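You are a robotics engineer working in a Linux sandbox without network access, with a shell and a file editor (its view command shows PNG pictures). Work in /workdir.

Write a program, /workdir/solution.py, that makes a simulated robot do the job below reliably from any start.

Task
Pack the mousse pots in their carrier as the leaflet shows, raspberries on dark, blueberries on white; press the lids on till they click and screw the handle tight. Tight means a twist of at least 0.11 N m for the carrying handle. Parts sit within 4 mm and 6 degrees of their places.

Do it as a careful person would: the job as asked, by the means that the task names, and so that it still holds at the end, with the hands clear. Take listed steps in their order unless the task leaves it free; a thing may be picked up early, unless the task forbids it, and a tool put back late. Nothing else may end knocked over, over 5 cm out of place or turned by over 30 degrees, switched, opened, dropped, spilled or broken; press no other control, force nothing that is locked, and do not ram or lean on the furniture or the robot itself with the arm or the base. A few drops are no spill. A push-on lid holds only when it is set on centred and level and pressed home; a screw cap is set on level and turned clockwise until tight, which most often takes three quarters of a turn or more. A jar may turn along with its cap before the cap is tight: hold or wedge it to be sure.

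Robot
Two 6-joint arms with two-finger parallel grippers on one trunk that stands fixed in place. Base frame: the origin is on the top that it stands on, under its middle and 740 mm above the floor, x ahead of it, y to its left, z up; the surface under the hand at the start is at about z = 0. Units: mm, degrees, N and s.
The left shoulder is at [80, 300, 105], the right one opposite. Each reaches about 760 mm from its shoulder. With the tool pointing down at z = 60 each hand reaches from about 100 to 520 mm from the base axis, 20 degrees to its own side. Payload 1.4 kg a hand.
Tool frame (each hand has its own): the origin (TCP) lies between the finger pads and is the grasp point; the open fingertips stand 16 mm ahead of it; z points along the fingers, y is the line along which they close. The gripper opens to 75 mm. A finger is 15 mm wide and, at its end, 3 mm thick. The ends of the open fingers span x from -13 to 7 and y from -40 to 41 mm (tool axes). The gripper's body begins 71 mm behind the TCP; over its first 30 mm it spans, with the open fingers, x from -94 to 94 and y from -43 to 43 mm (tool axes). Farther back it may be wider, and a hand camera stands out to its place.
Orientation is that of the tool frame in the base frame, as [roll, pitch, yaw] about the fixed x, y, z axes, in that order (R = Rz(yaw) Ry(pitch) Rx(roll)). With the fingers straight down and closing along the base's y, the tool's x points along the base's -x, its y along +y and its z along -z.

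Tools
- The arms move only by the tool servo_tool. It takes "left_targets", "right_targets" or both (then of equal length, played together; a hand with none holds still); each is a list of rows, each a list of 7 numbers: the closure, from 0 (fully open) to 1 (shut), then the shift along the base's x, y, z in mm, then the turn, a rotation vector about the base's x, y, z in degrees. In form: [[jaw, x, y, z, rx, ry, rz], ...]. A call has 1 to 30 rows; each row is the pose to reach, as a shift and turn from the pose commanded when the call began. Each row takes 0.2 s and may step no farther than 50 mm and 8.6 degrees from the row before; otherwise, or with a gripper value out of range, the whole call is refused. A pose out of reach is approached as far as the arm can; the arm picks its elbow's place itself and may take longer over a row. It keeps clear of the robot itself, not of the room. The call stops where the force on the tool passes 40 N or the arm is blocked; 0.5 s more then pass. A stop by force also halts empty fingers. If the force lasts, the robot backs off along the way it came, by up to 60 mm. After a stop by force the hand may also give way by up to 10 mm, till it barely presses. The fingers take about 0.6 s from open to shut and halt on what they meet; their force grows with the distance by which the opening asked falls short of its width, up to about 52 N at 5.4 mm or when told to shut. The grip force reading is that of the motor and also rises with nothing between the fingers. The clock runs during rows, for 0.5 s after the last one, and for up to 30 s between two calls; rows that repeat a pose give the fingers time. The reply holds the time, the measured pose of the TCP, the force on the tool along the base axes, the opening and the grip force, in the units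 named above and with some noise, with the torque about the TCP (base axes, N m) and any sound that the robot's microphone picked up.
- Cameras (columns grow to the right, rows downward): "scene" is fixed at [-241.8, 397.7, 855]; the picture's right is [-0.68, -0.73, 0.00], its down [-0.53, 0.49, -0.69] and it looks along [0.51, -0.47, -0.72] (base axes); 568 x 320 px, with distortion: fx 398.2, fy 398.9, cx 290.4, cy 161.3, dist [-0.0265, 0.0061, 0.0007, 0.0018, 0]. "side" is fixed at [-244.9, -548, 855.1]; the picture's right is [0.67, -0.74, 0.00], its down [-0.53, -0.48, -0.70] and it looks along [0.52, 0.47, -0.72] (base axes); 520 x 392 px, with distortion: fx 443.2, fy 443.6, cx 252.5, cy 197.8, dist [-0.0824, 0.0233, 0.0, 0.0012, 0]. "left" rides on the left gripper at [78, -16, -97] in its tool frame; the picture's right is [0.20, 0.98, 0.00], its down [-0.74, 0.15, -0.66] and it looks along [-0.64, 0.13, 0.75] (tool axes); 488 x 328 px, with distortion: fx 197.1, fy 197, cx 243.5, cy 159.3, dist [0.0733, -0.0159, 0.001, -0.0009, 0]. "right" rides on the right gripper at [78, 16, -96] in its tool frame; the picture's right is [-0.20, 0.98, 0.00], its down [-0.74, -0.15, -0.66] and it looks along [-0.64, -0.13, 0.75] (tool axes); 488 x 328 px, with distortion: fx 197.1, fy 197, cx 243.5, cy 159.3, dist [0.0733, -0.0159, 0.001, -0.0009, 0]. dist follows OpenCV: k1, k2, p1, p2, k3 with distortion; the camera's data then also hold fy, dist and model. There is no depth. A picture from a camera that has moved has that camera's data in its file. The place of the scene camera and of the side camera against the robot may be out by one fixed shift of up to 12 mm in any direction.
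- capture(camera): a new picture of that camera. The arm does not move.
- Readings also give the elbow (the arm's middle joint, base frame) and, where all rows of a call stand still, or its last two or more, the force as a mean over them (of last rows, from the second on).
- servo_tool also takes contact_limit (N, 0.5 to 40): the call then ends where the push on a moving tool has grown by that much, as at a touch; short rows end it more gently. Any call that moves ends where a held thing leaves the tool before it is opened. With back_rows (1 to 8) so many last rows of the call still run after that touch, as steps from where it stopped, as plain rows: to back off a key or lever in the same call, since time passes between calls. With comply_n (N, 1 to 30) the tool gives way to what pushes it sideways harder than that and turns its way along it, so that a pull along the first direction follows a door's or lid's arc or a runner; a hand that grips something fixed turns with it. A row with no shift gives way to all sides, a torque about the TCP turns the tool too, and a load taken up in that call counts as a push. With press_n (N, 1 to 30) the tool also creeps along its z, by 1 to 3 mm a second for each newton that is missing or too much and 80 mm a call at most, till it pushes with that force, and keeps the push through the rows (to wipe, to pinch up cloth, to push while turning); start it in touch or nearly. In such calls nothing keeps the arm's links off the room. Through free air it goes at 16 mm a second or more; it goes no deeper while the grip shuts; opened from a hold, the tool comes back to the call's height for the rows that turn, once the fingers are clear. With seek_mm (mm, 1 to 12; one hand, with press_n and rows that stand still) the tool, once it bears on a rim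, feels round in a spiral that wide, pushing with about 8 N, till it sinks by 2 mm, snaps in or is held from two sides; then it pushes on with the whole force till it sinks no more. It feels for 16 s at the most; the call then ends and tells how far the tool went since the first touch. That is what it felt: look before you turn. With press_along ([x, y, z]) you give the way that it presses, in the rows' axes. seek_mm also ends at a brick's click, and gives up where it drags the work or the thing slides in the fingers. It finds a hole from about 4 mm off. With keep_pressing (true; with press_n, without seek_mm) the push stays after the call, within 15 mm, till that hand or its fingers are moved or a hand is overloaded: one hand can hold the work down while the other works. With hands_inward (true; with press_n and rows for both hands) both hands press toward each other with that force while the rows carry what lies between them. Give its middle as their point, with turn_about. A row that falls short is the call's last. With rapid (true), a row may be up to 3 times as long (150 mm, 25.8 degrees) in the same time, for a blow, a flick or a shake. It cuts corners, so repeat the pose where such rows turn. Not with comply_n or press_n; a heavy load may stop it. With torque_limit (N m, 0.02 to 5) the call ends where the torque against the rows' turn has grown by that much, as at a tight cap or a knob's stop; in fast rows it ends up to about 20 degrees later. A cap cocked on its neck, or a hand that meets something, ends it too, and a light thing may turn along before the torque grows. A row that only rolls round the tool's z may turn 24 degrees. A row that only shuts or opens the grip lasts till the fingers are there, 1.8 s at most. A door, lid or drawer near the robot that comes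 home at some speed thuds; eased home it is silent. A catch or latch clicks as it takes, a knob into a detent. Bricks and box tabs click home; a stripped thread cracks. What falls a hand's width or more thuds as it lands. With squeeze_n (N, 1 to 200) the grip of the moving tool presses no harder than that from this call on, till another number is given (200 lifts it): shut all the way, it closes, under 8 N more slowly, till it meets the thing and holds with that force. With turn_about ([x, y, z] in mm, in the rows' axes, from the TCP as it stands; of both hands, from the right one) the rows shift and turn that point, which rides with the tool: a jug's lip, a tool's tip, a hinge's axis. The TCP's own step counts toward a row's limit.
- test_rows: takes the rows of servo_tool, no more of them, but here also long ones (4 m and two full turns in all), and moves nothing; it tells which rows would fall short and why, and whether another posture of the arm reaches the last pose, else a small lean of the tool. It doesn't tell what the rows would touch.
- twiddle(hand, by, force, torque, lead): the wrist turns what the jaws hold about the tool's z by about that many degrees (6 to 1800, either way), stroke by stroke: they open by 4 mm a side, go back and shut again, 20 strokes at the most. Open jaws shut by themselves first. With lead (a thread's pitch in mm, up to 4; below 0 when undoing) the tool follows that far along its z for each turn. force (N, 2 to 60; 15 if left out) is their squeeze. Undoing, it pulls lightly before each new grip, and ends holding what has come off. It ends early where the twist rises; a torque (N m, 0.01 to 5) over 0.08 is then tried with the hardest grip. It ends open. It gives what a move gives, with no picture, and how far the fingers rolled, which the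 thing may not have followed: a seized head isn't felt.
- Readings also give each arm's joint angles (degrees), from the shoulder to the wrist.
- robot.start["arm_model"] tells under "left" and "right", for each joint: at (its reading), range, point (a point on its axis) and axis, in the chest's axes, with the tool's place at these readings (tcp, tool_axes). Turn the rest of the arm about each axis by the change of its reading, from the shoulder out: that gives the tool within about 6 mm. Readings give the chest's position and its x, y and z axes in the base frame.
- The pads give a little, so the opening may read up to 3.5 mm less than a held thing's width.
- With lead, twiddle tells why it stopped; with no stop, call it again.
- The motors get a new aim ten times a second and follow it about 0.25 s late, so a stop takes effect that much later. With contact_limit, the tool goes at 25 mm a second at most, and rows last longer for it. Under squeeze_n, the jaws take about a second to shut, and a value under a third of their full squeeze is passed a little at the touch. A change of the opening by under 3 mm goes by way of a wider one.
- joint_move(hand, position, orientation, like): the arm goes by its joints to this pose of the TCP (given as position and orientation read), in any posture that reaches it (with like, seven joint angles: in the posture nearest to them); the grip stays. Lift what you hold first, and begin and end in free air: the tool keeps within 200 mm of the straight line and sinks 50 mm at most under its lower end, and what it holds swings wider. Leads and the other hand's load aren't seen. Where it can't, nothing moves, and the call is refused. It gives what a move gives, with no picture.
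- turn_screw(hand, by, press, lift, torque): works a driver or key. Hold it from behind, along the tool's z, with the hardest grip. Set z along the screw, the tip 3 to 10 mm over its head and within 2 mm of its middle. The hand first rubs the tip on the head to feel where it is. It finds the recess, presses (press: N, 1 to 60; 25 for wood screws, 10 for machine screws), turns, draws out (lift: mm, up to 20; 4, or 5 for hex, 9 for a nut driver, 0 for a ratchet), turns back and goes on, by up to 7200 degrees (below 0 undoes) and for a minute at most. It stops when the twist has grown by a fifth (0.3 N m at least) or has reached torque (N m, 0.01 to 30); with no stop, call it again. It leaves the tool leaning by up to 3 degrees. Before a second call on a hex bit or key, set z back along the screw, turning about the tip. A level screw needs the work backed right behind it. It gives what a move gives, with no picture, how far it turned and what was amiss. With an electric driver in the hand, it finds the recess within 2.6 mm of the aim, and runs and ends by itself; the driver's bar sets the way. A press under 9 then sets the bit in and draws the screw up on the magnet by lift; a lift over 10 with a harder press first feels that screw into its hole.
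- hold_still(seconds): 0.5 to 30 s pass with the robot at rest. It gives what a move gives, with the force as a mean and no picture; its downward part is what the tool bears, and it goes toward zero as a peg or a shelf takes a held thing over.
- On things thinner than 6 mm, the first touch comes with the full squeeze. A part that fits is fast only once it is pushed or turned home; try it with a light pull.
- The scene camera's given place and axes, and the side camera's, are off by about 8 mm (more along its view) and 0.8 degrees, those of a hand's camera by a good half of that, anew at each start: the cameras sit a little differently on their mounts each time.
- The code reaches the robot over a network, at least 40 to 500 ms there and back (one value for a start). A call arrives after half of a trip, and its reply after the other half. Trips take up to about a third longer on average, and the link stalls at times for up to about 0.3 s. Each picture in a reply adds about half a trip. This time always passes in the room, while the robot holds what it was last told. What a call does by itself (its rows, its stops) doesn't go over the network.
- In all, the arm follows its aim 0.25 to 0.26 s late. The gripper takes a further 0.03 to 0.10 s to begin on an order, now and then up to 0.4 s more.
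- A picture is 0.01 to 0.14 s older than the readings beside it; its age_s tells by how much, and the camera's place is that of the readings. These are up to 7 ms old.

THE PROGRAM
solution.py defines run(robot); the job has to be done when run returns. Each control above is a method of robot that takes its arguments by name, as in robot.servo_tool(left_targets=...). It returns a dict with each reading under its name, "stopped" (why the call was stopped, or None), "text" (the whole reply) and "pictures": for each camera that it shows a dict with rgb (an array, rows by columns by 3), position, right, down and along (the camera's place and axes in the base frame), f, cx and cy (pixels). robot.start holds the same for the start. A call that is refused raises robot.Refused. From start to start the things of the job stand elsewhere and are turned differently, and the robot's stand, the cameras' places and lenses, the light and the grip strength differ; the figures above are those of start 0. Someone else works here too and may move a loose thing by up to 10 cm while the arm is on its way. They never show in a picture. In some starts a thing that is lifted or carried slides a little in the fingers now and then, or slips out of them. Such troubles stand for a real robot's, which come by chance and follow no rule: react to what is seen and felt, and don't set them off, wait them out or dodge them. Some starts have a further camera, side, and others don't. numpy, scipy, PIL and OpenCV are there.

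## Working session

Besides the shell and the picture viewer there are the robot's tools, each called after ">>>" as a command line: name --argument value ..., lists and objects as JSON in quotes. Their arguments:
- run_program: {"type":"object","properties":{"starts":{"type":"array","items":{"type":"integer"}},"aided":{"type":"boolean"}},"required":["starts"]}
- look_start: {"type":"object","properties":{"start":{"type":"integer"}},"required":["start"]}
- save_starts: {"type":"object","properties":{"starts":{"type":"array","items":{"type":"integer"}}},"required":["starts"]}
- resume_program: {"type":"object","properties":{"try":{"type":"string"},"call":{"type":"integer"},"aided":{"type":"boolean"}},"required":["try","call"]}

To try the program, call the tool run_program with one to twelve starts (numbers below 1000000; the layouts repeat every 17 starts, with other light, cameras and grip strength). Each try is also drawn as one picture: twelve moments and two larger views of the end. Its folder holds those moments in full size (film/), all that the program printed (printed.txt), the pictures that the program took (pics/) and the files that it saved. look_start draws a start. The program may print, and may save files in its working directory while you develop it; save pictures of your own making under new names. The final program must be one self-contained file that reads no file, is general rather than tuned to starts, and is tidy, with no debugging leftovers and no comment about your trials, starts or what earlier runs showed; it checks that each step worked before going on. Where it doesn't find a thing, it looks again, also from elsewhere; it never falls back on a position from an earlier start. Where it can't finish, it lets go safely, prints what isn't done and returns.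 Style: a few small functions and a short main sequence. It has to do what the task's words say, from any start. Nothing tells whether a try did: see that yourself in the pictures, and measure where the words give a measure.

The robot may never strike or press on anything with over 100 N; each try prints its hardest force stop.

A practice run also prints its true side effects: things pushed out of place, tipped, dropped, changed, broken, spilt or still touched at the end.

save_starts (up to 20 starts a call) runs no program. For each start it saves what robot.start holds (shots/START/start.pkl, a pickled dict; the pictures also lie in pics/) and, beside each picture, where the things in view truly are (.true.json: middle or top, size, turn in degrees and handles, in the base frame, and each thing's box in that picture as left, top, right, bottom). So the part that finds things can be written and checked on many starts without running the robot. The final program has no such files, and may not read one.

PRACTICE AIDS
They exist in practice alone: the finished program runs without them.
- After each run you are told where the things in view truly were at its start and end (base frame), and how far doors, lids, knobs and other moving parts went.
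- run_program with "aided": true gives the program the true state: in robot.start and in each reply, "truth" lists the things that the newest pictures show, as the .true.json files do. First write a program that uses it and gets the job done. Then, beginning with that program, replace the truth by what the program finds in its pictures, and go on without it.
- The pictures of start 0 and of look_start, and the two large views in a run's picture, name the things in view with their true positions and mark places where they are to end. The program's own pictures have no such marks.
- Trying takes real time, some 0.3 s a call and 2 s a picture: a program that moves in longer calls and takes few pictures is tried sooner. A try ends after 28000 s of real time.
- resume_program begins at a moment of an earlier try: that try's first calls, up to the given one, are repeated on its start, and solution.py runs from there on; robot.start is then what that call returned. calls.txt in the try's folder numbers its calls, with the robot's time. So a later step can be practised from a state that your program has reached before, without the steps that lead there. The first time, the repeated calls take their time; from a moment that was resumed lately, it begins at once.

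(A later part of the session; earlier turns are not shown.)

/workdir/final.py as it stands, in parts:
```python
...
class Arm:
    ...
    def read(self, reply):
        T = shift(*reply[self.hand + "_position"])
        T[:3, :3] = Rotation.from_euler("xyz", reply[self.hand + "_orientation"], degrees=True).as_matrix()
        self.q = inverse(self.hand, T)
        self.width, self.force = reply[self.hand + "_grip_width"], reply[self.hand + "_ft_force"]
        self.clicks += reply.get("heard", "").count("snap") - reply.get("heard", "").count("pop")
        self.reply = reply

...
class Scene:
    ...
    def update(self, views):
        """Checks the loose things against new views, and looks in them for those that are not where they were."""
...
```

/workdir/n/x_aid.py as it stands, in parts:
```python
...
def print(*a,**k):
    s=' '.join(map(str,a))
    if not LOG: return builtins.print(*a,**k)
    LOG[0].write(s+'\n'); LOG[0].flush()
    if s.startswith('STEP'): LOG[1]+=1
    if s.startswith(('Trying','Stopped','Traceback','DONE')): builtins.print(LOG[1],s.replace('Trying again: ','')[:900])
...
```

>>> run_program --starts '[207,208,210,213,214,216,218,220,206,204]'

```text
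start 207: the program ran to its end; ended at 1541 s after 1096 calls; force stops 0; side effects: none; picture: runs/032_start207/film.png
truly, at the start (base frame, mm): pot carrier middle [315.0, 29.0, 33.0], turned 175.0 degrees; dark mousse pot middle [474.0, 50.0, 44.0], turned 73.0 degrees; raspberry middle [449.0, 165.0, 25.0], turned 151.0 degrees; white mousse pot middle [316.0, 371.0, 44.0], turned 75.0 degrees; blueberry middle [325.0, 273.0, 24.0], turned -7.0 degrees; white mousse pot middle [500.0, 357.0, 44.0], turned 172.0 degrees; blueberry middle [405.0, 276.0, 24.0], turned 48.0 degrees; dark mousse pot middle [159.0, 200.0, 29.0], turned -131.0 degrees; raspberry middle [216.0, -148.0, 25.0], turned -62.0 degrees; dome lid middle [317.0, -251.0, 31.0], turned 6.0 degrees; dome lid middle [470.0, -310.0, 31.0], turned -85.0 degrees; dome lid middle [172.0, 18.0, 24.0], turned 67.0 degrees; dome lid middle [480.0, -151.0, 31.0], turned -120.0 degrees; carrying handle middle [170.0, -83.0, 57.0], turned 130.0 degrees; maple board middle [353.0, 40.0, 8.0], turned -90.0 degrees; mousse pot leaflet middle [636.0, 20.0, 133.0], turned -89.0 degrees
truly, at the end (base frame, mm): pot carrier middle [315.0, 28.0, 33.0], turned 175.0 degrees; dark mousse pot middle [271.0, 80.0, 52.0], turned 35.0 degrees; raspberry middle [360.0, -23.0, 83.0], turned 127.0 degrees; white mousse pot middle [261.0, -16.0, 52.0], turned 10.0 degrees; blueberry middle [262.0, -16.0, 82.0], turned -51.0 degrees; white mousse pot middle [369.0, 72.0, 52.0], turned 129.0 degrees; blueberry middle [367.0, 72.0, 82.0], turned 12.0 degrees; dark mousse pot middle [359.0, -24.0, 52.0], turned -157.0 degrees; dome lid middle [271.0, 80.0, 89.0], turned 60.0 degrees; dome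 lid middle [369.0, 72.0, 89.0], turned -30.0 degrees; dome lid middle [261.0, -16.0, 89.0], turned 60.0 degrees; dome lid middle [359.0, -24.0, 89.0], turned -94.0 degrees; carrying handle middle [315.0, 28.0, 96.0], turned 155.0 degrees
2 what looked like a dark pot is none.
5 the raspberry is off its place.
14 DONE

start 208: the program ran to its end; ended at 1822 s after 1229 calls; force stops 0; side effects: none; picture: runs/032_start208/film.png
truly, at the start (base frame, mm): pot carrier middle [409.0, -57.0, 33.0], turned -101.0 degrees; dark mousse pot middle [486.0, -212.0, 44.0], turned -176.0 degrees; raspberry middle [263.0, 19.0, 25.0], turned 86.0 degrees; white mousse pot middle [467.0, 120.0, 44.0], turned 113.0 degrees; blueberry middle [494.0, 210.0, 24.0], turned -177.0 degrees; white mousse pot middle [379.0, 287.0, 44.0], turned 130.0 degrees; blueberry middle [197.0, 164.0, 24.0], turned -97.0 degrees; dark mousse pot middle [289.0, 99.0, 44.0], turned 29.0 degrees; raspberry middle [273.0, -101.0, 25.0], turned -63.0 degrees; dome lid middle [267.0, -323.0, 31.0], turned 30.0 degrees; dome lid middle [558.0, -337.0, 16.0], turned -2.0 degrees; dome lid middle [242.0, -408.0, 31.0], turned 29.0 degrees; dome lid middle [195.0, -69.0, 31.0], turned -143.0 degrees; carrying handle middle [475.0, -383.0, 72.0], turned 119.0 degrees; maple board middle [353.0, -60.0, 8.0], turned -90.0 degrees; mousse pot leaflet middle [633.0, -23.0, 133.0], turned -91.0 degrees
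truly, at the end (base frame, mm): pot carrier middle [407.0, -57.0, 33.0], turned -104.0 degrees; dark mousse pot middle [347.0, -93.0, 52.0], turned -156.0 degrees; raspberry middle [348.0, -92.0, 83.0], turned 63.0 degrees; white mousse pot middle [444.0, -116.0, 52.0], turned 101.0 degrees; blueberry middle [444.0, -116.0, 82.0], turned 147.0 degrees; white mousse pot middle [372.0, 3.0, 52.0], turned 86.0 degrees; blueberry middle [372.0, 2.0, 82.0], turned -131.0 degrees; dark mousse pot middle [467.0, -22.0, 52.0], turned 5.0 degrees; raspberry middle [469.0, -23.0, 83.0], turned -17.0 degrees; dome lid middle [347.0, -93.0, 89.0], turned 65.0 degrees; dome lid middle [372.0, 3.0, 89.0], turned 44.0 degrees; dome lid middle [444.0, -116.0, 89.0], turned 68.0 degrees; dome lid middle [467.0, -22.0, 89.0], turned -168.0 degrees; carrying handle middle [407.0, -57.0, 96.0], turned 164.0 degrees
5 the raspberry is off its place.
6 the raspberry is off its place.
14 DONE

start 210: the program ran to its end; ended at 1792 s after 1220 calls; force stops 0; side effects: none; picture: runs/032_start210/film.png
truly, at the start (base frame, mm): pot carrier middle [333.0, 40.0, 33.0], turned -90.0 degrees; dark mousse pot middle [311.0, 439.0, 35.0], turned -8.0 degrees; raspberry middle [452.0, 246.0, 25.0], turned -174.0 degrees; white mousse pot middle [304.0, 335.0, 44.0], turned 89.0 degrees; blueberry middle [178.0, 150.0, 10.0], turned 67.0 degrees; white mousse pot middle [206.0, 252.0, 44.0], turned -91.0 degrees; blueberry middle [297.0, 263.0, 24.0], turned -16.0 degrees; dark mousse pot middle [167.0, 37.0, 29.0], turned 3.0 degrees; raspberry middle [470.0, 180.0, 25.0], turned 90.0 degrees; dome lid middle [494.0, -221.0, 31.0], turned -159.0 degrees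; dome lid middle [175.0, -203.0, 25.0], turned 79.0 degrees; dome lid middle [281.0, -309.0, 31.0], turned 149.0 degrees; dome lid middle [395.0, -281.0, 31.0], turned 162.0 degrees; carrying handle middle [505.0, -15.0, 72.0], turned 156.0 degrees; maple board middle [353.0, 40.0, 8.0], turned -90.0 degrees; mousse pot leaflet middle [652.0, 35.0, 133.0], turned -90.0 degrees
truly, at the end (base frame, mm): pot carrier middle [332.0, 40.0, 33.0], turned -90.0 degrees; dark mousse pot middle [282.0, -9.0, 52.0], turned -114.0 degrees; raspberry middle [380.0, 89.0, 83.0], turned 165.0 degrees; white mousse pot middle [381.0, -8.0, 52.0], turned 39.0 degrees; blueberry middle [381.0, -8.0, 82.0], turned -119.0 degrees; white mousse pot middle [282.0, 90.0, 52.0], turned -131.0 degrees; blueberry middle [282.0, 89.0, 82.0], turned -47.0 degrees; dark mousse pot middle [381.0, 90.0, 52.0], turned 37.0 degrees; raspberry middle [282.0, -9.0, 83.0], turned 59.0 degrees; dome lid middle [282.0, 90.0, 89.0], turned -108.0 degrees; dome lid middle [381.0, -8.0, 89.0], turned 160.0 degrees; dome lid middle [282.0, -9.0, 89.0], turned -164.0 degrees; dome lid middle [381.0, 90.0, 89.0], turned -152.0 degrees; carrying handle middle [332.0, 40.0, 96.0], turned 177.0 degrees
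8 the blueberry is off its place.
14 DONE

start 213: the program ran to its end; ended at 2854 s after 1855 calls; force stops 0; side effects: none; picture: runs/032_start213/film.png
truly, at the start (base frame, mm): pot carrier middle [306.0, 5.0, 33.0], turned -180.0 degrees; dark mousse pot middle [336.0, 189.0, 44.0], turned -40.0 degrees; raspberry middle [177.0, 111.0, 10.0], turned 102.0 degrees; white mousse pot middle [130.0, 192.0, 26.0], turned -87.0 degrees; blueberry middle [265.0, 423.0, 10.0], turned -169.0 degrees; white mousse pot middle [372.0, 393.0, 44.0], turned -17.0 degrees; blueberry middle [166.0, 357.0, 9.0], turned 54.0 degrees; dark mousse pot middle [290.0, 337.0, 44.0], turned 119.0 degrees; raspberry middle [182.0, 305.0, 10.0], turned 121.0 degrees; dome lid middle [471.0, -122.0, 31.0], turned 152.0 degrees; dome lid middle [482.0, 28.0, 31.0], turned 79.0 degrees; dome lid middle [407.0, -319.0, 31.0], turned 83.0 degrees; dome lid middle [238.0, -130.0, 31.0], turned 103.0 degrees; carrying handle middle [479.0, -276.0, 72.0], turned 66.0 degrees; maple board middle [353.0, 40.0, 8.0], turned -90.0 degrees; mousse pot leaflet middle [636.0, 52.0, 133.0], turned -92.0 degrees
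truly, at the end (base frame, mm): pot carrier middle [306.0, 4.0, 33.0], turned -180.0 degrees; dark mousse pot middle [355.0, -44.0, 52.0], turned -68.0 degrees; raspberry middle [356.0, -44.0, 83.0], turned 63.0 degrees; white mousse pot middle [256.0, -46.0, 52.0], turned 89.0 degrees; blueberry middle [255.0, -47.0, 82.0], turned 21.0 degrees; white mousse pot middle [354.0, 53.0, 52.0], turned -76.0 degrees; blueberry middle [355.0, 52.0, 82.0], turned -12.0 degrees; dark mousse pot middle [256.0, 53.0, 52.0], turned 62.0 degrees; raspberry middle [256.0, 54.0, 83.0], turned -37.0 degrees; dome lid middle [355.0, -44.0, 89.0], turned 170.0 degrees; dome lid middle [256.0, -46.0, 89.0], turned 69.0 degrees; dome lid middle [354.0, 53.0, 89.0], turned 125.0 degrees; dome lid middle [256.0, 53.0, 89.0], turned 104.0 degrees; carrying handle middle [306.0, 4.0, 96.0], turned 109.0 degrees
8 the blueberry slipped out of the fingers.
8 the blueberry is off its place.
14 DONE

start 214: the program ran to its end; ended at 1720 s after 1123 calls; force stops 0; side effects: none; picture: runs/032_start214/film.png
truly, at the start (base frame, mm): pot carrier middle [333.0, -89.0, 33.0], turned -92.0 degrees; dark mousse pot middle [134.0, 56.0, 26.0], turned -97.0 degrees; raspberry middle [398.0, 97.0, 25.0], turned -92.0 degrees; white mousse pot middle [462.0, 47.0, 44.0], turned -111.0 degrees; blueberry middle [338.0, 191.0, 24.0], turned -89.0 degrees; white mousse pot middle [266.0, 271.0, 44.0], turned 156.0 degrees; blueberry middle [447.0, 242.0, 24.0], turned -100.0 degrees; dark mousse pot middle [346.0, 306.0, 29.0], turned -24.0 degrees; raspberry middle [209.0, -128.0, 25.0], turned -20.0 degrees; dome lid middle [463.0, -431.0, 31.0], turned 177.0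 degrees; dome lid middle [405.0, -345.0, 31.0], turned 36.0 degrees; dome lid middle [289.0, -219.0, 31.0], turned -82.0 degrees; dome lid middle [379.0, -435.0, 31.0], turned -158.0 degrees; carrying handle middle [501.0, -128.0, 72.0], turned 38.0 degrees; maple board middle [353.0, -90.0, 8.0], turned -92.0 degrees; mousse pot leaflet middle [640.0, -110.0, 133.0], turned -90.0 degrees
truly, at the end (base frame, mm): pot carrier middle [333.0, -89.0, 33.0], turned -92.0 degrees; dark mousse pot middle [283.0, -135.0, 52.0], turned -12.0 degrees; raspberry middle [385.0, -41.0, 83.0], turned -116.0 degrees; white mousse pot middle [379.0, -139.0, 52.0], turned -113.0 degrees; blueberry middle [286.0, -40.0, 82.0], turned -122.0 degrees; white mousse pot middle [285.0, -38.0, 52.0], turned 102.0 degrees; blueberry middle [380.0, -140.0, 82.0], turned -142.0 degrees; dark mousse pot middle [384.0, -42.0, 52.0], turned -64.0 degrees; raspberry middle [284.0, -135.0, 83.0], turned -41.0 degrees; dome lid middle [384.0, -42.0, 89.0], turned -137.0 degrees; dome lid middle [379.0, -139.0, 89.0], turned 72.0 degrees; dome lid middle [283.0, -135.0, 89.0], turned -85.0 degrees; dome lid middle [285.0, -38.0, 89.0], turned -98.0 degrees; carrying handle middle [333.0, -89.0, 96.0], turned 54.0 degrees
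5 the raspberry is off its place.
14 DONE

start 216: the program ran to its end; ended at 1933 s after 1387 calls; force stops 0; side effects: none; picture: runs/032_start216/film.png
truly, at the start (base frame, mm): pot carrier middle [333.0, -60.0, 33.0], turned -90.0 degrees; dark mousse pot middle [274.0, 294.0, 44.0], turned -45.0 degrees; raspberry middle [161.0, 110.0, 10.0], turned 22.0 degrees; white mousse pot middle [494.0, 14.0, 44.0], turned -54.0 degrees; blueberry middle [202.0, 328.0, 9.0], turned -114.0 degrees; white mousse pot middle [199.0, -16.0, 44.0], turned 159.0 degrees; blueberry middle [455.0, 287.0, 24.0], turned -21.0 degrees; dark mousse pot middle [379.0, 244.0, 44.0], turned 112.0 degrees; raspberry middle [180.0, 206.0, 10.0], turned 27.0 degrees; dome lid middle [316.0, -229.0, 31.0], turned 116.0 degrees; dome lid middle [455.0, -402.0, 31.0], turned 110.0 degrees; dome lid middle [234.0, -204.0, 31.0], turned 95.0 degrees; dome lid middle [250.0, -361.0, 31.0], turned -176.0 degrees; carrying handle middle [508.0, -334.0, 72.0], turned 178.0 degrees; maple board middle [353.0, -60.0, 8.0], turned -90.0 degrees; mousse pot leaflet middle [648.0, -53.0, 133.0], turned -91.0 degrees
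truly, at the end (base frame, mm): pot carrier middle [333.0, -60.0, 33.0], turned -90.0 degrees; dark mousse pot middle [283.0, -108.0, 52.0], turned -105.0 degrees; raspberry middle [382.0, -10.0, 83.0], turned -7.0 degrees; white mousse pot middle [382.0, -108.0, 52.0], turned -60.0 degrees; blueberry middle [382.0, -108.0, 82.0], turned 96.0 degrees; white mousse pot middle [284.0, -12.0, 52.0], turned 150.0 degrees; blueberry middle [286.0, -12.0, 82.0], turned -72.0 degrees; dark mousse pot middle [381.0, -11.0, 52.0], turned -174.0 degrees; raspberry middle [284.0, -107.0, 83.0], turned -13.0 degrees; dome lid middle [283.0, -108.0, 89.0], turned 139.0 degrees; dome lid middle [284.0, -12.0, 89.0], turned -176.0 degrees; dome lid middle [381.0, -11.0, 89.0], turned 114.0 degrees; dome lid middle [382.0, -108.0, 89.0], turned -129.0 degrees; carrying handle middle [333.0, -60.0, 96.0], turned -167.0 degrees
1 the dark pot is no longer where it was.
1 the dark pot slipped out of the fingers.
6 the raspberry is off its place.
9 the fingers missed the lid.
14 DONE

start 218: the program ran to its end; ended at 1935 s after 1198 calls; force stops 0; side effects: none; picture: runs/032_start218/film.png
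truly, at the start (base frame, mm): pot carrier middle [276.0, -62.0, 33.0], turned 173.0 degrees; dark mousse pot middle [488.0, 118.0, 44.0], turned -174.0 degrees; raspberry middle [323.0, 208.0, 25.0], turned 178.0 degrees; white mousse pot middle [336.0, 272.0, 44.0], turned -97.0 degrees; blueberry middle [521.0, 180.0, 10.0], turned 5.0 degrees; white mousse pot middle [121.0, 97.0, 26.0], turned 92.0 degrees; blueberry middle [274.0, 157.0, 24.0], turned -46.0 degrees; dark mousse pot middle [201.0, 236.0, 44.0], turned -77.0 degrees; raspberry middle [410.0, 194.0, 25.0], turned 30.0 degrees; dome lid middle [460.0, -73.0, 31.0], turned -71.0 degrees; dome lid middle [391.0, -327.0, 31.0], turned -119.0 degrees; dome lid middle [478.0, -166.0, 31.0], turned 75.0 degrees; dome lid middle [263.0, -234.0, 31.0], turned -51.0 degrees; carrying handle middle [186.0, -214.0, 72.0], turned -61.0 degrees; maple board middle [342.0, -77.0, 8.0], turned -92.0 degrees; mousse pot leaflet middle [650.0, -76.0, 133.0], turned -89.0 degrees
truly, at the end (base frame, mm): pot carrier middle [275.0, -62.0, 33.0], turned 173.0 degrees; dark mousse pot middle [317.0, -116.0, 52.0], turned 151.0 degrees; raspberry middle [316.0, -116.0, 83.0], turned 140.0 degrees; white mousse pot middle [328.0, -20.0, 52.0], turned -141.0 degrees; blueberry middle [327.0, -20.0, 82.0], turned 38.0 degrees; white mousse pot middle [220.0, -106.0, 52.0], turned -81.0 degrees; blueberry middle [218.0, -106.0, 82.0], turned -73.0 degrees; dark mousse pot middle [231.0, -8.0, 52.0], turned -133.0 degrees; raspberry middle [230.0, -7.0, 83.0], turned -7.0 degrees; dome lid middle [220.0, -106.0, 89.0], turned -74.0 degrees; dome lid middle [231.0, -8.0, 89.0], turned -53.0 degrees; dome lid middle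 [328.0, -20.0, 89.0], turned 97.0 degrees; dome lid middle [317.0, -116.0, 89.0], turned 0.0 degrees; carrying handle middle [275.0, -62.0, 96.0], turned -46.0 degrees
12 the lid is no longer where it was.
14 DONE

start 220: the program ran to its end; ended at 1704 s after 1152 calls; force stops 0; side effects: none; picture: runs/032_start220/film.png
truly, at the start (base frame, mm): pot carrier middle [333.0, -60.0, 33.0], turned -90.0 degrees; dark mousse pot middle [512.0, 217.0, 44.0], turned -145.0 degrees; raspberry middle [246.0, 305.0, 25.0], turned 10.0 degrees; white mousse pot middle [421.0, 113.0, 44.0], turned 29.0 degrees; blueberry middle [317.0, 303.0, 24.0], turned 133.0 degrees; white mousse pot middle [130.0, 48.0, 26.0], turned 90.0 degrees; blueberry middle [306.0, 139.0, 24.0], turned -145.0 degrees; dark mousse pot middle [417.0, 304.0, 44.0], turned 76.0 degrees; raspberry middle [501.0, -45.0, 25.0], turned -140.0 degrees; dome lid middle [218.0, -203.0, 31.0], turned 34.0 degrees; dome lid middle [459.0, -204.0, 31.0], turned -102.0 degrees; dome lid middle [472.0, -118.0, 31.0], turned 167.0 degrees; dome lid middle [327.0, -243.0, 31.0], turned 160.0 degrees; carrying handle middle [452.0, -361.0, 72.0], turned 85.0 degrees; maple board middle [353.0, -60.0, 8.0], turned -90.0 degrees; mousse pot leaflet middle [648.0, -58.0, 133.0], turned -90.0 degrees
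truly, at the end (base frame, mm): pot carrier middle [332.0, -60.0, 33.0], turned -90.0 degrees; dark mousse pot middle [284.0, -110.0, 52.0], turned 166.0 degrees; raspberry middle [286.0, -112.0, 83.0], turned 14.0 degrees; white mousse pot middle [380.0, -109.0, 52.0], turned 14.0 degrees; blueberry middle [380.0, -110.0, 82.0], turned 84.0 degrees; white mousse pot middle [284.0, -12.0, 52.0], turned 168.0 degrees; blueberry middle [285.0, -12.0, 82.0], turned -165.0 degrees; dark mousse pot middle [381.0, -10.0, 52.0], turned 22.0 degrees; raspberry middle [381.0, -9.0, 83.0], turned -157.0 degrees; dome lid middle [381.0, -10.0, 89.0], turned 51.0 degrees; dome lid middle [380.0, -109.0, 89.0], turned -89.0 degrees; dome lid middle [284.0, -12.0, 89.0], turned -175.0 degrees; dome lid middle [284.0, -110.0, 89.0], turned -174.0 degrees; carrying handle middle [332.0, -60.0, 96.0], turned 136.0 degrees
6 the left arm was held up on its way.
6 the left arm was held up on its way.
14 DONE

start 206: the program ran to its end; ended at 2247 s after 1799 calls; force stops 0; side effects: none; picture: runs/032_start206/film.png
truly, at the start (base frame, mm): pot carrier middle [235.0, -225.0, 33.0], turned 171.0 degrees; dark mousse pot middle [317.0, 129.0, 44.0], turned 83.0 degrees; raspberry middle [215.0, 31.0, 25.0], turned -115.0 degrees; white mousse pot middle [436.0, 299.0, 44.0], turned -44.0 degrees; blueberry middle [317.0, 258.0, 24.0], turned 3.0 degrees; white mousse pot middle [169.0, 257.0, 35.0], turned 38.0 degrees; blueberry middle [279.0, 345.0, 9.0], turned 45.0 degrees; dark mousse pot middle [141.0, 164.0, 26.0], turned 104.0 degrees; raspberry middle [494.0, -26.0, 25.0], turned 139.0 degrees; dome lid middle [203.0, -73.0, 31.0],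 turned 107.0 degrees; dome lid middle [346.0, -428.0, 31.0], turned 173.0 degrees; dome lid middle [487.0, -105.0, 31.0], turned 145.0 degrees; dome lid middle [239.0, -396.0, 31.0], turned -159.0 degrees; carrying handle middle [453.0, -223.0, 72.0], turned -17.0 degrees; maple board middle [358.0, -70.0, 8.0], turned -90.0 degrees; mousse pot leaflet middle [642.0, -60.0, 133.0], turned -90.0 degrees
truly, at the end (base frame, mm): pot carrier middle [235.0, -224.0, 33.0], turned 171.0 degrees; dark mousse pot middle [194.0, -167.0, 52.0], turned 35.0 degrees; raspberry middle [195.0, -167.0, 83.0], turned -145.0 degrees; white mousse pot middle [179.0, -264.0, 52.0], turned -146.0 degrees; blueberry middle [178.0, -264.0, 82.0], turned -108.0 degrees; white mousse pot middle [292.0, -183.0, 52.0], turned -157.0 degrees; blueberry middle [291.0, -184.0, 82.0], turned 23.0 degrees; dark mousse pot middle [277.0, -281.0, 52.0], turned -180.0 degrees; raspberry middle [276.0, -282.0, 83.0], turned 109.0 degrees; dome lid middle [277.0, -281.0, 89.0], turned 50.0 degrees; dome lid middle [179.0, -264.0, 89.0], turned -160.0 degrees; dome lid middle [194.0, -167.0, 89.0], turned 158.0 degrees; dome lid middle [292.0, -183.0, 89.0], turned -105.0 degrees; carrying handle middle [235.0, -224.0, 96.0], turned -7.0 degrees
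4 what looked like a white pot is none.
14 DONE

start 204: the program ran to its end; ended at 1452 s after 986 calls; force stops 0; side effects: none; picture: runs/032_start204/film.png
truly, at the start (base frame, mm): pot carrier middle [220.0, -115.0, 33.0], turned -113.0 degrees; dark mousse pot middle [443.0, 116.0, 44.0], turned -54.0 degrees; raspberry middle [386.0, 242.0, 25.0], turned -23.0 degrees; white mousse pot middle [115.0, 149.0, 26.0], turned 85.0 degrees; blueberry middle [317.0, 284.0, 24.0], turned 116.0 degrees; white mousse pot middle [329.0, 169.0, 44.0], turned -59.0 degrees; blueberry middle [242.0, 190.0, 24.0], turned 178.0 degrees; dark mousse pot middle [397.0, -59.0, 44.0], turned -4.0 degrees; raspberry middle [490.0, -177.0, 25.0], turned -174.0 degrees; dome lid middle [490.0, -263.0, 31.0], turned -108.0 degrees; dome lid middle [483.0, -110.0, 31.0], turned 54.0 degrees; dome lid middle [499.0, -414.0, 31.0], turned 30.0 degrees; dome lid middle [287.0, -381.0, 31.0], turned -133.0 degrees; carrying handle middle [377.0, -301.0, 73.0], turned 66.0 degrees; maple board middle [351.0, -76.0, 8.0], turned -89.0 degrees; mousse pot leaflet middle [637.0, -50.0, 133.0], turned -90.0 degrees
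truly, at the end (base frame, mm): pot carrier middle [219.0, -114.0, 33.0], turned -114.0 degrees; dark mousse pot middle [283.0, -88.0, 52.0], turned -92.0 degrees; raspberry middle [153.0, -140.0, 83.0], turned -87.0 degrees; white mousse pot middle [243.0, -179.0, 52.0], turned -38.0 degrees; blueberry middle [242.0, -179.0, 82.0], turned 42.0 degrees; white mousse pot middle [193.0, -50.0, 52.0], turned -94.0 degrees; blueberry middle [192.0, -50.0, 82.0], turned 134.0 degrees; dark mousse pot middle [153.0, -140.0, 52.0], turned 19.0 degrees; raspberry middle [283.0, -88.0, 83.0], turned -148.0 degrees; dome lid middle [283.0, -88.0, 89.0], turned -68.0 degrees; dome lid middle [153.0, -140.0, 89.0], turned 91.0 degrees; dome lid middle [193.0, -50.0, 89.0], turned 92.0 degrees; dome lid middle [243.0, -179.0, 89.0], turned -118.0 degrees; carrying handle middle [219.0, -114.0, 96.0], turned 112.0 degrees
14 DONE
```

```bash
cd /workdir && cat lg cl && grep -c leant runs/032_*/log.txt; grep -H '^  !' runs/032_*/log.txt | grep -v 'touch' | grep -v 'heard: snap' | cut -c1-230 | head -40; grep -H 'stroke [0-9]' runs/032_*/log.txt | awk -F: '{a[$1]=$0} END{for(k in a) print a[k]}' | cut -c1-220
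```

```text
#!/bin/sh
# lg RUN FROM_STEP_INDEX TO : condensed log of steps
f=runs/$1/log.txt; [ -f $f ] || f=runs/$1/printed.txt
awk -v a=$2 -v b=${3:-$2} '/^STEP/{n++} n>=a && n<=b' $f | grep -v "${HIDE:-carrier s\| entry \| round }" | sed 's/ hand out of reach, approached as far as the arm can//; s/snaps 0//; s/  */ /g' | awk '!/ seen | seat /{if(l)print l; l=""; print; next} {l=$0}' | awk '/!/{if(p++>1)next; print; next} {p=0; print}' | cut -c1-${W:-150}
#!/usr/bin/env python3
# cl RUN a b : list calls
import pickle,sys,numpy as np
np.set_printoptions(suppress=True,precision=1,linewidth=200)
exec(open('n/a_geo.py').read())
s=open('n/x_aid.py').read(); exec(s[s.index('STD='):s.index('def say')])
C=pickle.load(open(f'runs/{sys.argv[1]}/calls.pkl','rb')); last=None
for n in range(int(sys.argv[2]),int(sys.argv[3])+1):
    name,k,r=C[n]
    if name=='servo_tool':
        h=list(k)[0][:-8]; R=np.array(k[h+'_targets']); T=shift(*r[h+'_position']); T[:3,:3]=Rotation.from_euler('xyz',r[h+'_orientation'],degrees=True).as_matrix()
        print(' '.join(f"{n} {h[0]} {len(R)}r {R[-1,1:4]} {list(k.values())[1:] or ''} t{r['time_s']} p{T[:3,3]} q{inverse(h,T)} F{np.array(r[h+'_ft_force'])} w{r[h+'_grip_width']} {extra(r)[:110]}".split()).replace('[ ','[').replace(' ]',']'))
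    elif name!=last and name!='hold_still': print(n,name)
    last=name
runs/032_start204/log.txt:0
runs/032_start206/log.txt:0
runs/032_start207/log.txt:0
runs/032_start208/log.txt:0
runs/032_start210/log.txt:0
runs/032_start213/log.txt:0
runs/032_start214/log.txt:0
runs/032_start216/log.txt:0
runs/032_start218/log.txt:0
runs/032_start220/log.txt:0
runs/032_start208/log.txt:  ! #1030 head pan, tilt: [-11.9, 55.8] | heard: pop
runs/032_start213/log.txt:  ! #1049 heard: thud | stopped in row 23 (left hand): the held thing left the tool; the commanded pose is now the measured one
runs/032_start216/log.txt:  ! #160 stopped in row 5 (left hand): the held thing left the tool; the commanded pose is now the measured one
runs/032_start220/log.txt:  ! #446 left hand out of reach, approached as far as the arm can: row 19 (row 19: the arm would meet the robot's body; short by 1.0 mm and 7.0 degrees)
runs/032_start220/log.txt:  ! #470 left hand out of reach, approached as far as the arm can: row 19 (row 19: the arm would meet the robot's body; short by 0.0 mm and 6.0 degrees)
runs/032_start218/log.txt:  #1193 t1921 stroke 1110 [0.18, 0.43, 0.37] [-0.4  2.9 -0.6  0.6 -0.3  3.6] F [-0.2, 0.3, -0.1] w 34.7 c 4
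runs/032_start210/log.txt:  #1215 t1780 stroke 1100 [0.33, 0.33] [ 1.6 -0.4  0.5 -0.2 -0.5  2.6] F [0.5, -0.7, 3.2] w 34.6 c 1
runs/032_start208/log.txt:  #1223 t1810 stroke 1105 [0.04, 0.1, 0.22, 0.17, 0.36, 0.47] [-0.4 -0.  -0.7  0.1 -0.5  2.7] F [0.2, -0.4, 0.4] w 34.7 c 4
runs/032_start216/log.txt:  #1381 t1920 stroke 1100 [0.28, 0.3, 0.4] [ 0.1  2.7  0.2  0.4 -0.   3.2] F [1.7, -0.2, 0.1] w 34.8 c 4
runs/032_start207/log.txt:  #1091 t1528 stroke 1095 [0.28, 0.36] [-1.1 -0.9 -0.2 -0.3 -0.5  1.2] F [0.3, -2.1, 2.4] w 34.6 c 0
runs/032_start206/log.txt:  #1794 t2235 stroke 1115 [0.18, 0.3, 0.39, 0.43] [ 0.8  1.   0.4  0.5 -0.5  3.4] F [-0.3, 0.5, 3.1] w 34.7 c 4
runs/032_start214/log.txt:  #1118 t1707 stroke 1110 [0.2, 0.39, 0.48] [-0.   2.1 -0.3  0.6 -0.4  3.7] F [0.2, -0.7, 0.2] w 34.7 c 4
runs/032_start213/log.txt:  #1850 t2841 stroke 1105 [0.31, 0.36] [ 0.2  0.4 -0.2  0.2 -0.5  2. ] F [0.6, -2.6, 3.6] w 34.6 c 1
runs/032_start204/log.txt:  #981 t1439 stroke 1110 [0.33, 0.27, 0.58] [ 0.   0.5 -0.5 -0.1 -0.8  3.8] F [1.1, -1.0, 1.3] w 34.5 c 4
runs/032_start220/log.txt:  #1147 t1691 stroke 1105 [0.51, 0.47] [-0.2  2.1 -0.5  0.4 -0.3  4.3] F [0.4, 0.4, 1.1] w 34.6 c 4
```

```bash
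cd /workdir && ./lg 032_start220 6 | cut -c1-200 | head -70
```

```text
STEP raspberry [-49. 49.] 427
 v61 seen [245.7 305.3 25.1] T0.0 s0.84 
 ! #446 left: row 19 (row 19: the arm would meet the robot's body; short by 1.0 mm and 7.0 degrees)
Trying again: the left arm was held up on its way.
 v65 seen [245.5 305.4 25. ] T0.0 s0.84 
 ! #470 left: row 19 (row 19: the arm would meet the robot's body; short by 0.0 mm and 6.0 degrees)
Trying again: the left arm was held up on its way.
 v71 seen [246. 304.9 25.3] T0.0 s0.81 
 axis 0.75 0.54 0 0
 plan left cost 5.4 lean 25 room 22 inset 0,0 goal [ 285. -110. 73.] tip 0 n 18 [ 13. -27. 144. 51. -23. 70.] [-63. 27. 77. 46. 1. -5.]
 v72 hover [246.2 304.2 25.3] T0.0 s0.80 
 #525 t836 grip [ 0.6 0.9 0.8 0.1 -0.4 0.1] F [-0.1, -1.5, -0.6] w 20.6 c 0
 local s0.84 [ 286.66 -110.2 73.82] 
 v74 held 0.77/0.70 [ 0.2 0.2 -2.9 -0. -0. 0. ] [ 285.5 -109.9 127.4] T0.1 s0.80 
 local s0.75 [ 288.08 -111.45 74. ] must
 #536 t854 lip [ 0.7 -0.9 4.1 -0.3 -0.3 -0. ] F [1.6, -0.9, 0.2] w 20.6 c 0
 #542 t861 down [ 0.4 -1.1 2.6 -0.4 -0.2 0.1] F [-0.7, 0.1, 1.9] w 20.6 c 0
 v77 seat [ 287.3 -111.2 83.9] T0.0 s0.73 
 local s0.89 [ 286.31 -109.75 73.53] 
 off 1.8 
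```

```bash
cd /workdir && grep -n -B12 -A22 'heard: pop' runs/032_start208/log.txt | cut -c1-170; grep -H ' off ' runs/032_start207/log.txt; grep ' off [0-9]' runs/032_start220/log.txt | tr '\n' ' '
```

```text
307-  #1011 t1496 grip [ 0.7  0.1 -0.7  0.1 -0.4  0.1] F [-0.8, 0.4, 0.1] w 52.4 c 3
308-    carrier s0.75 [-2.1  1.6 -0.1 -0.1] | err 
309-    local s0.91 [350.84 -96.18  72.95] 
310-  v133 held 0.46/0.32 [  0.8  -0.1   4.2   0.  -10.1   0. ] [354.  -95.4 133.9] T0.1 s0.75 
311-    carrier s0.65 [ 0.3 -0.2  0.  -0. ] | err 
312-    local s0.93 [351.41 -96.22  73.07] must
313-  #1026 t1514 entry [ 0.5 -0.1  0.8  0.1 -0.  -0.1] F [1.0, 1.7, 0.3] w 52.4 c 3
314-  #1027 t1515 lip [-0.   0.8  2.9 -0.1 -0.3  0.2] F [0.4, 0.3, -0.6] w 52.4 c 3
315-  #1028 t1517 push 0 [ 0.7  0.8  1.1  0.1 -0.4  0.1] F [0.7, -0.7, 0.7] w 52.4 c 3
316-  ! #1029 head pan, tilt: [-11.9, 55.8] | heard: snap
317-  #1029 t1518 push 4 [ 0.3  0.9 -1.   0.1 -0.4  0.1] F [0.6, 0.4, 0.3] w 52.4 c 4
318-  #1029 t1518 down [ 0.3  0.9 -1.   0.1 -0.4  0.1] F [0.6, 0.4, 0.3] w 52.4 c 4
319:  ! #1030 head pan, tilt: [-11.9, 55.8] | heard: pop
320-  v134 seat [352.1 -96.5  90.5] T0.0 s0.70 
321-    carrier s0.61 [ 0.1 -0.4  0.4 -0.2] | err 
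322-    local s0.00 [351.52 -96.14  73.38] 
323-    off 0.7 
324-  #1039 t1530 entry [-0.2 -0.2 -0.2 -0.1  0.2 -0.2] F [0.2, -0.7, 0.9] w 0.0 c 3
325-  #1039 t1530 PRESS [-0.2 -0.2  7.8 -0.1  0.2 -0.2] F [0.2, -0.7, 0.9] w 0.0 c 3
326-  #1040 t1532 push 0 [-0.9 -0.3  1.4 -0.1  0.2 -0.2] F [-0.2, 1.4, 0.9] w 0.0 c 3
327-  ! #1041 head pan, tilt: [-11.9, 55.8] | heard: snap
328-  #1041 t1533 push 4 [-1.3  0.2  0.2 -0.1  0.3 -0.1] F [0.0, 0.1, 3.0] w 0.0 c 4
329-STEP handle [0. 0.] 1042
330-  v135 seen [ 474.9 -384.    72.4] T0.0 s0.86 
331- plan right cost 1.3 lean 25 room 22 inset 0,0 goal [409. -58.  43.] tip 0 n 2 [-11.  22.  80.  55.  -1.   0.] [34. 23. 73. 62.  1. -3.]
332-  v136 hover [ 474.3 -383.4   72.8] T0.0 s0.74 
333-  #1057 t1549 entry [-0.3  0.1  0.6 -0.1 -0.1  0.1] F [1.1, -0.2, -0.4] w 56.3 c 4
334-  #1058 t1552 round [-0.5 -0.2  0.5 -0.2 -0.3  0. ] F [1.1, -0.1, 0.6] w 56.3 c 4
335-  #1059 t1554 grip [-0.6 -0.4  0.5 -0.  -0.3 -0.1] F [0.6, 0.0, -0.4] w 34.5 c 4
336-  v138 held 0.76/0.76 [ 0.   0.8  0.7  0.1  0.2 -0. ] [407.7 -55.9 147.5] T0.1 s0.74 
337-    carrier s0.61 [1.1 1.9 0.1 0. ] | err 
338-    local s0.84 [409.45 -57.06  43.05] 
339-  #1070 t1568 entry [-0.6 -0.2 -0.5 -0.  -0.1  0. ] F [0.5, -0.8, -0.5] w 34.5 c 4
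340-  #1071 t1570 lip [-1.  -0.4  2.8  0.  -0.   0.1] F [1.1, 0.2, -0.3] w 34.5 c 4
341-  #1072 t1571 down [-1.  -0.7  0.8 -0.1 -0.1  0.1] F [0.6, 0.4, 1.8] w 34.3 c 4
runs/032_start207/log.txt:    off 1.8 
runs/032_start207/log.txt:    off 0.7 
runs/032_start207/log.txt:    off 0.5 
runs/032_start207/log.txt:    off 1.9 
runs/032_start207/log.txt:    off 2.5 
runs/032_start207/log.txt:Trying again: the raspberry is off its place.
runs/032_start207/log.txt:    off 1.1 
runs/032_start207/log.txt:    off 1.7 
runs/032_start207/log.txt:    off 1.5 
runs/032_start207/log.txt:    off 0.9 
runs/032_start207/log.txt:    off 1.4 
    off 1.6      off 0.6      off 0.2      off 2.3      off 1.3      off 1.8      off 1.2      off 0.8      off 0.6  
```

View /workdir/runs/032_start207/film.png

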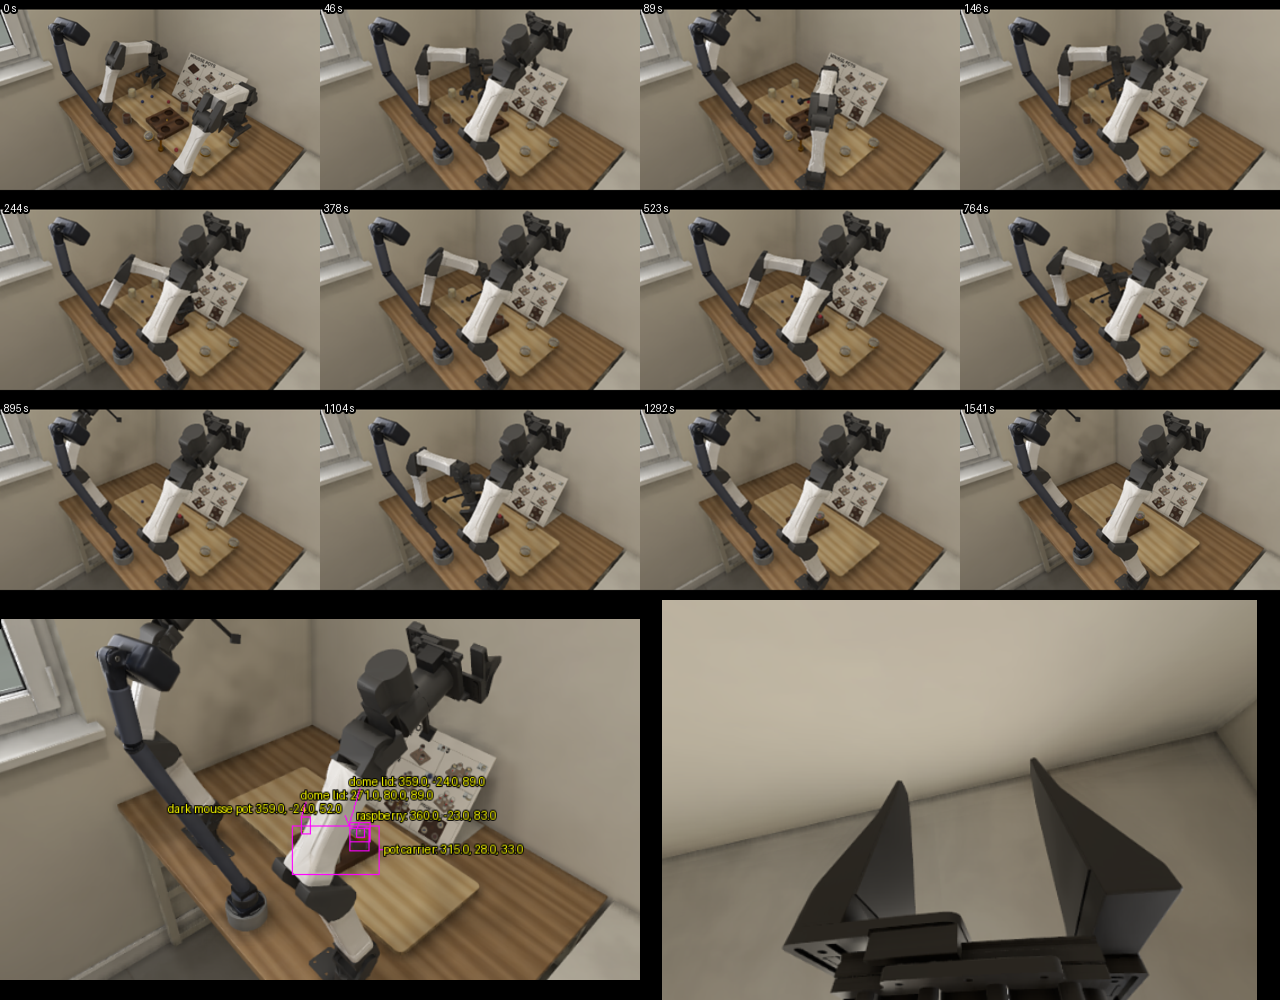

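```bash
cd /workdir && export OMP_NUM_THREADS=1 && grep ' v1[0-9][0-9] ' runs/032_start207/log.txt | tail -14 | cut -c1-120; ls runs/032_start207/pics | tail -3; cat tools/vw.py
```

```text
  v116 seen [171.1  15.9  26.6] T20.7 s0.68 
  v117 hover [172.   16.6  26.7] T20.7 s0.70 
  v119 held 0.55/0.49 [-1.7 -0.2  0.  -0.   7.3  0. ] [262.7 -16.  138. ] T0.3 s0.70 
  v121 seen [ 481.8 -154.    30.9] T0.0 s0.77 
  v122 hover [ 481.4 -152.9   31. ] T0.0 s0.70 
  v124 held 0.63/0.50 [-0.1  0.2  2.5  0.  -3.  -0. ] [358.7 -23.7 134.6] T0.3 s0.70 
  v126 seen [ 317.4 -253.2   30.8] T0.0 s0.70 
  v127 hover [ 319.1 -253.    31. ] T0.0 s0.78 
  v129 held 0.76/0.71 [-0.7 -0.5  1.6  0.  -3.3 -0. ] [268.8  80.5 133. ] T0.3 s0.78 
  v131 seen [170.5 -85.2  57.1] T0.0 s0.69 
  v132 hover [169.5 -85.3  57.5] T0.0 s0.77 
  v134 held 0.72/0.71 [-1.  -0.   1.5 -0.1 -0.3  0. ] [315.   29.8 147.3] T0.4 s0.77 
  v135 seat [314.9  28.1 100.5] T0.0 s0.62 
  v136 screw [314.8  26.8 100.3] T0.0 s0.70 
985_right.png
996_left.json
996_left.png
# vw.py RUN:i,j,k[@x,y,z][/mm] ... : crops round the tagged thing (or a point), overlay of believed pose
from ds import *
import sys,re
ims=[]
for a in sys.argv[1:]:
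    m=re.match(r'([^:]+):([\d,]+)(?:@([-\d,]+))?(?:/(\d+))?',a); V,arms,d=load2(m[1],align=False)
    for i in map(int,m[2].split(',')):
        v=V[i]; tag=v.tag
        c=np.array(eval(m[3]),float) if m[3] else apply(tag[2],(0,0,KINDS[tag[1]].middle))
        ims.append(crop(v,c,int(m[4] or 110),240,[(SHAPES[tag[1]],tag[2])] if tag else [],f'{m[1][9:]} v{i} {tag and tag[0]}'))
n=min(5,len(ims))
while len(ims)%n: ims.append(ims[0]*0)
cv2.imwrite('v/a.png',np.vstack([np.hstack(ims[i:i+n]) for i in range(0,len(ims),n)])[...,::-1])
```

```bash
cd /workdir && export OMP_NUM_THREADS=1 && rm -f v/a.png && python3 tools/vw.py 032_start207:130,133,134,135,136@271,80,83/120
```

```text
(no output)
```

View /workdir/v/a.png

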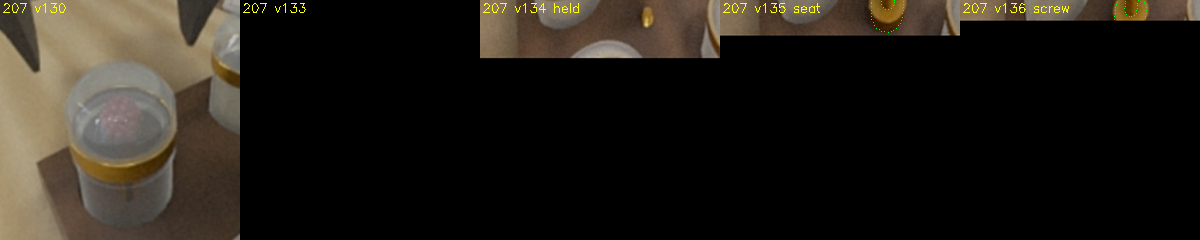

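```bash
cd /workdir && ./fin final.py && grep -n '.\{121,\}' final.py && cat > tools/unused.py <<'E'
import ast,sys,collections
t=ast.parse(open(sys.argv[1]).read()); L=collections.Counter(); S=set()
for n in ast.walk(t):
    if isinstance(n,ast.Name): (L.update([n.id]) if isinstance(n.ctx,ast.Load) else S.add(n.id))
    elif isinstance(n,ast.Attribute): (L.update([n.attr]) if isinstance(n.ctx,ast.Load) else S.add(n.attr))
    elif isinstance(n,(ast.FunctionDef,ast.ClassDef)): S.add(n.name)
    elif isinstance(n,ast.alias): S.add(n.asname or n.name)
print('unused',[s for s in S if not L[s]])
for f in ast.walk(t):
    if isinstance(f,ast.FunctionDef):
        l={n.id for n in ast.walk(f) if isinstance(n,ast.Name) and isinstance(n.ctx,ast.Load)}
        u=[a.arg for a in f.args.args if a.arg not in l]+[n.id for n in ast.walk(f) if isinstance(n,ast.Name) and n.id not in l and n.id!='_']
        if u: print(f.name,u)
print('no doc',[f.name for f in ast.walk(t) if isinstance(f,ast.FunctionDef) and not ast.get_docstring(f)])
print('long',[(f.name,f.end_lineno-f.lineno+1) for f in ast.walk(t) if isinstance(f,ast.FunctionDef) and f.end_lineno-f.lineno>20])
E
python3 tools/unused.py final.py; cat tools/sub.py
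```

```text
205:        r, g, b = np.moveaxis(np.log(sample(cv2.GaussianBlur(self.rgb, (0, 0), 1.2), self.pixels(points)) + 0.02), -1, 0)
243:            hidden |= (along >= 0) & (norm((spots + along[..., None] * rays - foot)[..., :2], axis=-1) < norm(column[0] - foot))
347:    """Centres and radii of balls that cover the fingers at each opening, the gripper's body, the camera and the wrist."""
350:    finger = np.vstack([(0, 2.5, 16, 0), *(np.linspace(a, b, 3, False) for edge in edges for a, b in zip(edge, edge[1:]))])
351:    jaws = [(finger + (0, opening / 2, 0, 0)) * (1, side, 1, 1) for opening in np.atleast_1d(openings) for side in (1, -1)]
512:        """The stops on a clear way to T, if it leads on beyond: straight if short, else over all and round what is tall."""
706:    streaks = np.hstack([abs(np.array(np.gradient(blur(view.hues(points)[..., 2], 5))))[:, bare & (view.quality(points) > 0.3)]
767:        ways += [(180, 360, LEVEL, 0.05), (92 if kind == "lid" else 88, 30, LEVEL, 0.05), (22, 60, LEANING, 0.05 + flat)]
778:    poses = [fit(views, SHAPES[thing.kind], shift(*thing.middle) @ turn(z=yaw) @ shift(*-thing.middle) @ thing.pose, LEVEL)[0] for yaw in (0, 180)]
797:    return (np.clip(np.percentile(halo, 10) - np.percentile(ring, 40), -0.1, 0.3) - 0.07 * max(shown, 0)) * (shown > -0.3)
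804:    poses = [resting(kind, thing.middle[:2], bottom(kind, thing.pose), *way) for way in [(0, 0), *product(tips, range(0, 360, 12))]]
805:    scores = [np.mean([match(view, fit([view], shape, T, UPRIGHT, reaches=(4, 2))[0]) for view in views]) for T in poses]
894:        height = np.select([norm(on_carrier - 49, axis=-1) < 25, on_carrier.max(-1) < 88, (on_board < (160, 370)).all(-1)],
975:    for yaw, back, z, roll in ((-60, 40, 0, 0), (-30, 110, 0, 12), (0, 20, 210, -12), (0, 130, 0, 0), (30, 60, 200, 12), (60, 60, 0, 0)):
978:        seen, found = fit([view], shape, slide(view, shape, carrier, 24), (40, 40, 40, 10, 10, 10), None, (12, 8, 5, 3, 2, 2))
1076:        hidden = arms[0].scene.clearance(point - np.geomspace(9, 140, 12)[None, :, None] * sight / norm(sight), thing) < 8
1094:    return [(points[part].reshape(-1, 3)[room[part].argmax()], room[part].max()) for part in parts if room[part].max() > 50]
1133:        move = Move(arm, thing, SPINS[i] @ grasp, spec.width + room, place @ SPINS[j] @ attitude @ inv(SPINS[i]), not penalty)
1134:        if all(arm.reaches(lifted(T @ move.grasp), T @ move.grasp, play=4 - short / 2) for T in (thing.pose, move.goal)):
1143:        if grip not in GRIPS[:2] and "berry" in thing.kind:  # however it lies, it can be lifted clear like an upright one
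1266:    guesses = [axes @ shift(z=-drop) @ turn(y=swing * k) @ inv(axes) @ thing.pose for drop in (0, 6) for k in range(-2, 3)]
1286:        target = shift(*apply(turn(z=137 * attempt), (1.1 * max(attempt - 0.7, 0) ** 0.5, 0, 0))) @ goal @ inv(arm.in_hand)
1312:    poses = [tool(apply(lid.pose, (0, 0, 32)), *way) @ inv(shift(*FINGERTIP)) for way in product(range(0, 360, 15), range(0, 50, 10))]
unused ['__init__', '_']
no doc ['shift', 'turn', 'from_vector', 'to_vector', 'apply', 'tilt', 'heading', 'shoulder', 'link_angles', 'forward', 'between', 'ease', 'lathe', 'pot_shape', 'fingers', 'camera_pose', 'sample', 'grid_at', 'blur', 'find_carrier', 'find_board', 'nearest_views', 'bottom', 'parts_at', 'box_distance', 'ring_distance', 'survey', 'cheapest', 'close_view', 'pick', 'set_down', 'retry', 'assemble', 'stand_back', 'run', '__init__', 'flat', 'pixels', 'hide', '__init__', 'read', 'set_errors', 'bend', 'pose_at', 'joints_for', 'pose', 'span', 'send', 'check_hold', 'rise', 'travel', 'park', 'visit', 'align', 'grip', 'look', 'attempt', '__init__', 'middle', 'columns', 'distance', '__init__', 'move_carrier', 'packed', 'columns', 'placed', 'misfit']
long [('fit', 22), ('easiest_move', 28), ('insert', 24), ('pack', 25), ('screw', 32)]
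def sub(f,a,b):
    s=open(f).read(); assert s.count(a)==1,(f,a,s.count(a)); open(f,'w').write(s.replace(a,b))
def block(f,start,end,new):
    s=open(f).read(); i=s.index(start); j=s.index(end,i+1) if end else len(s); open(f,'w').write(s[:i]+new+s[j:])
```

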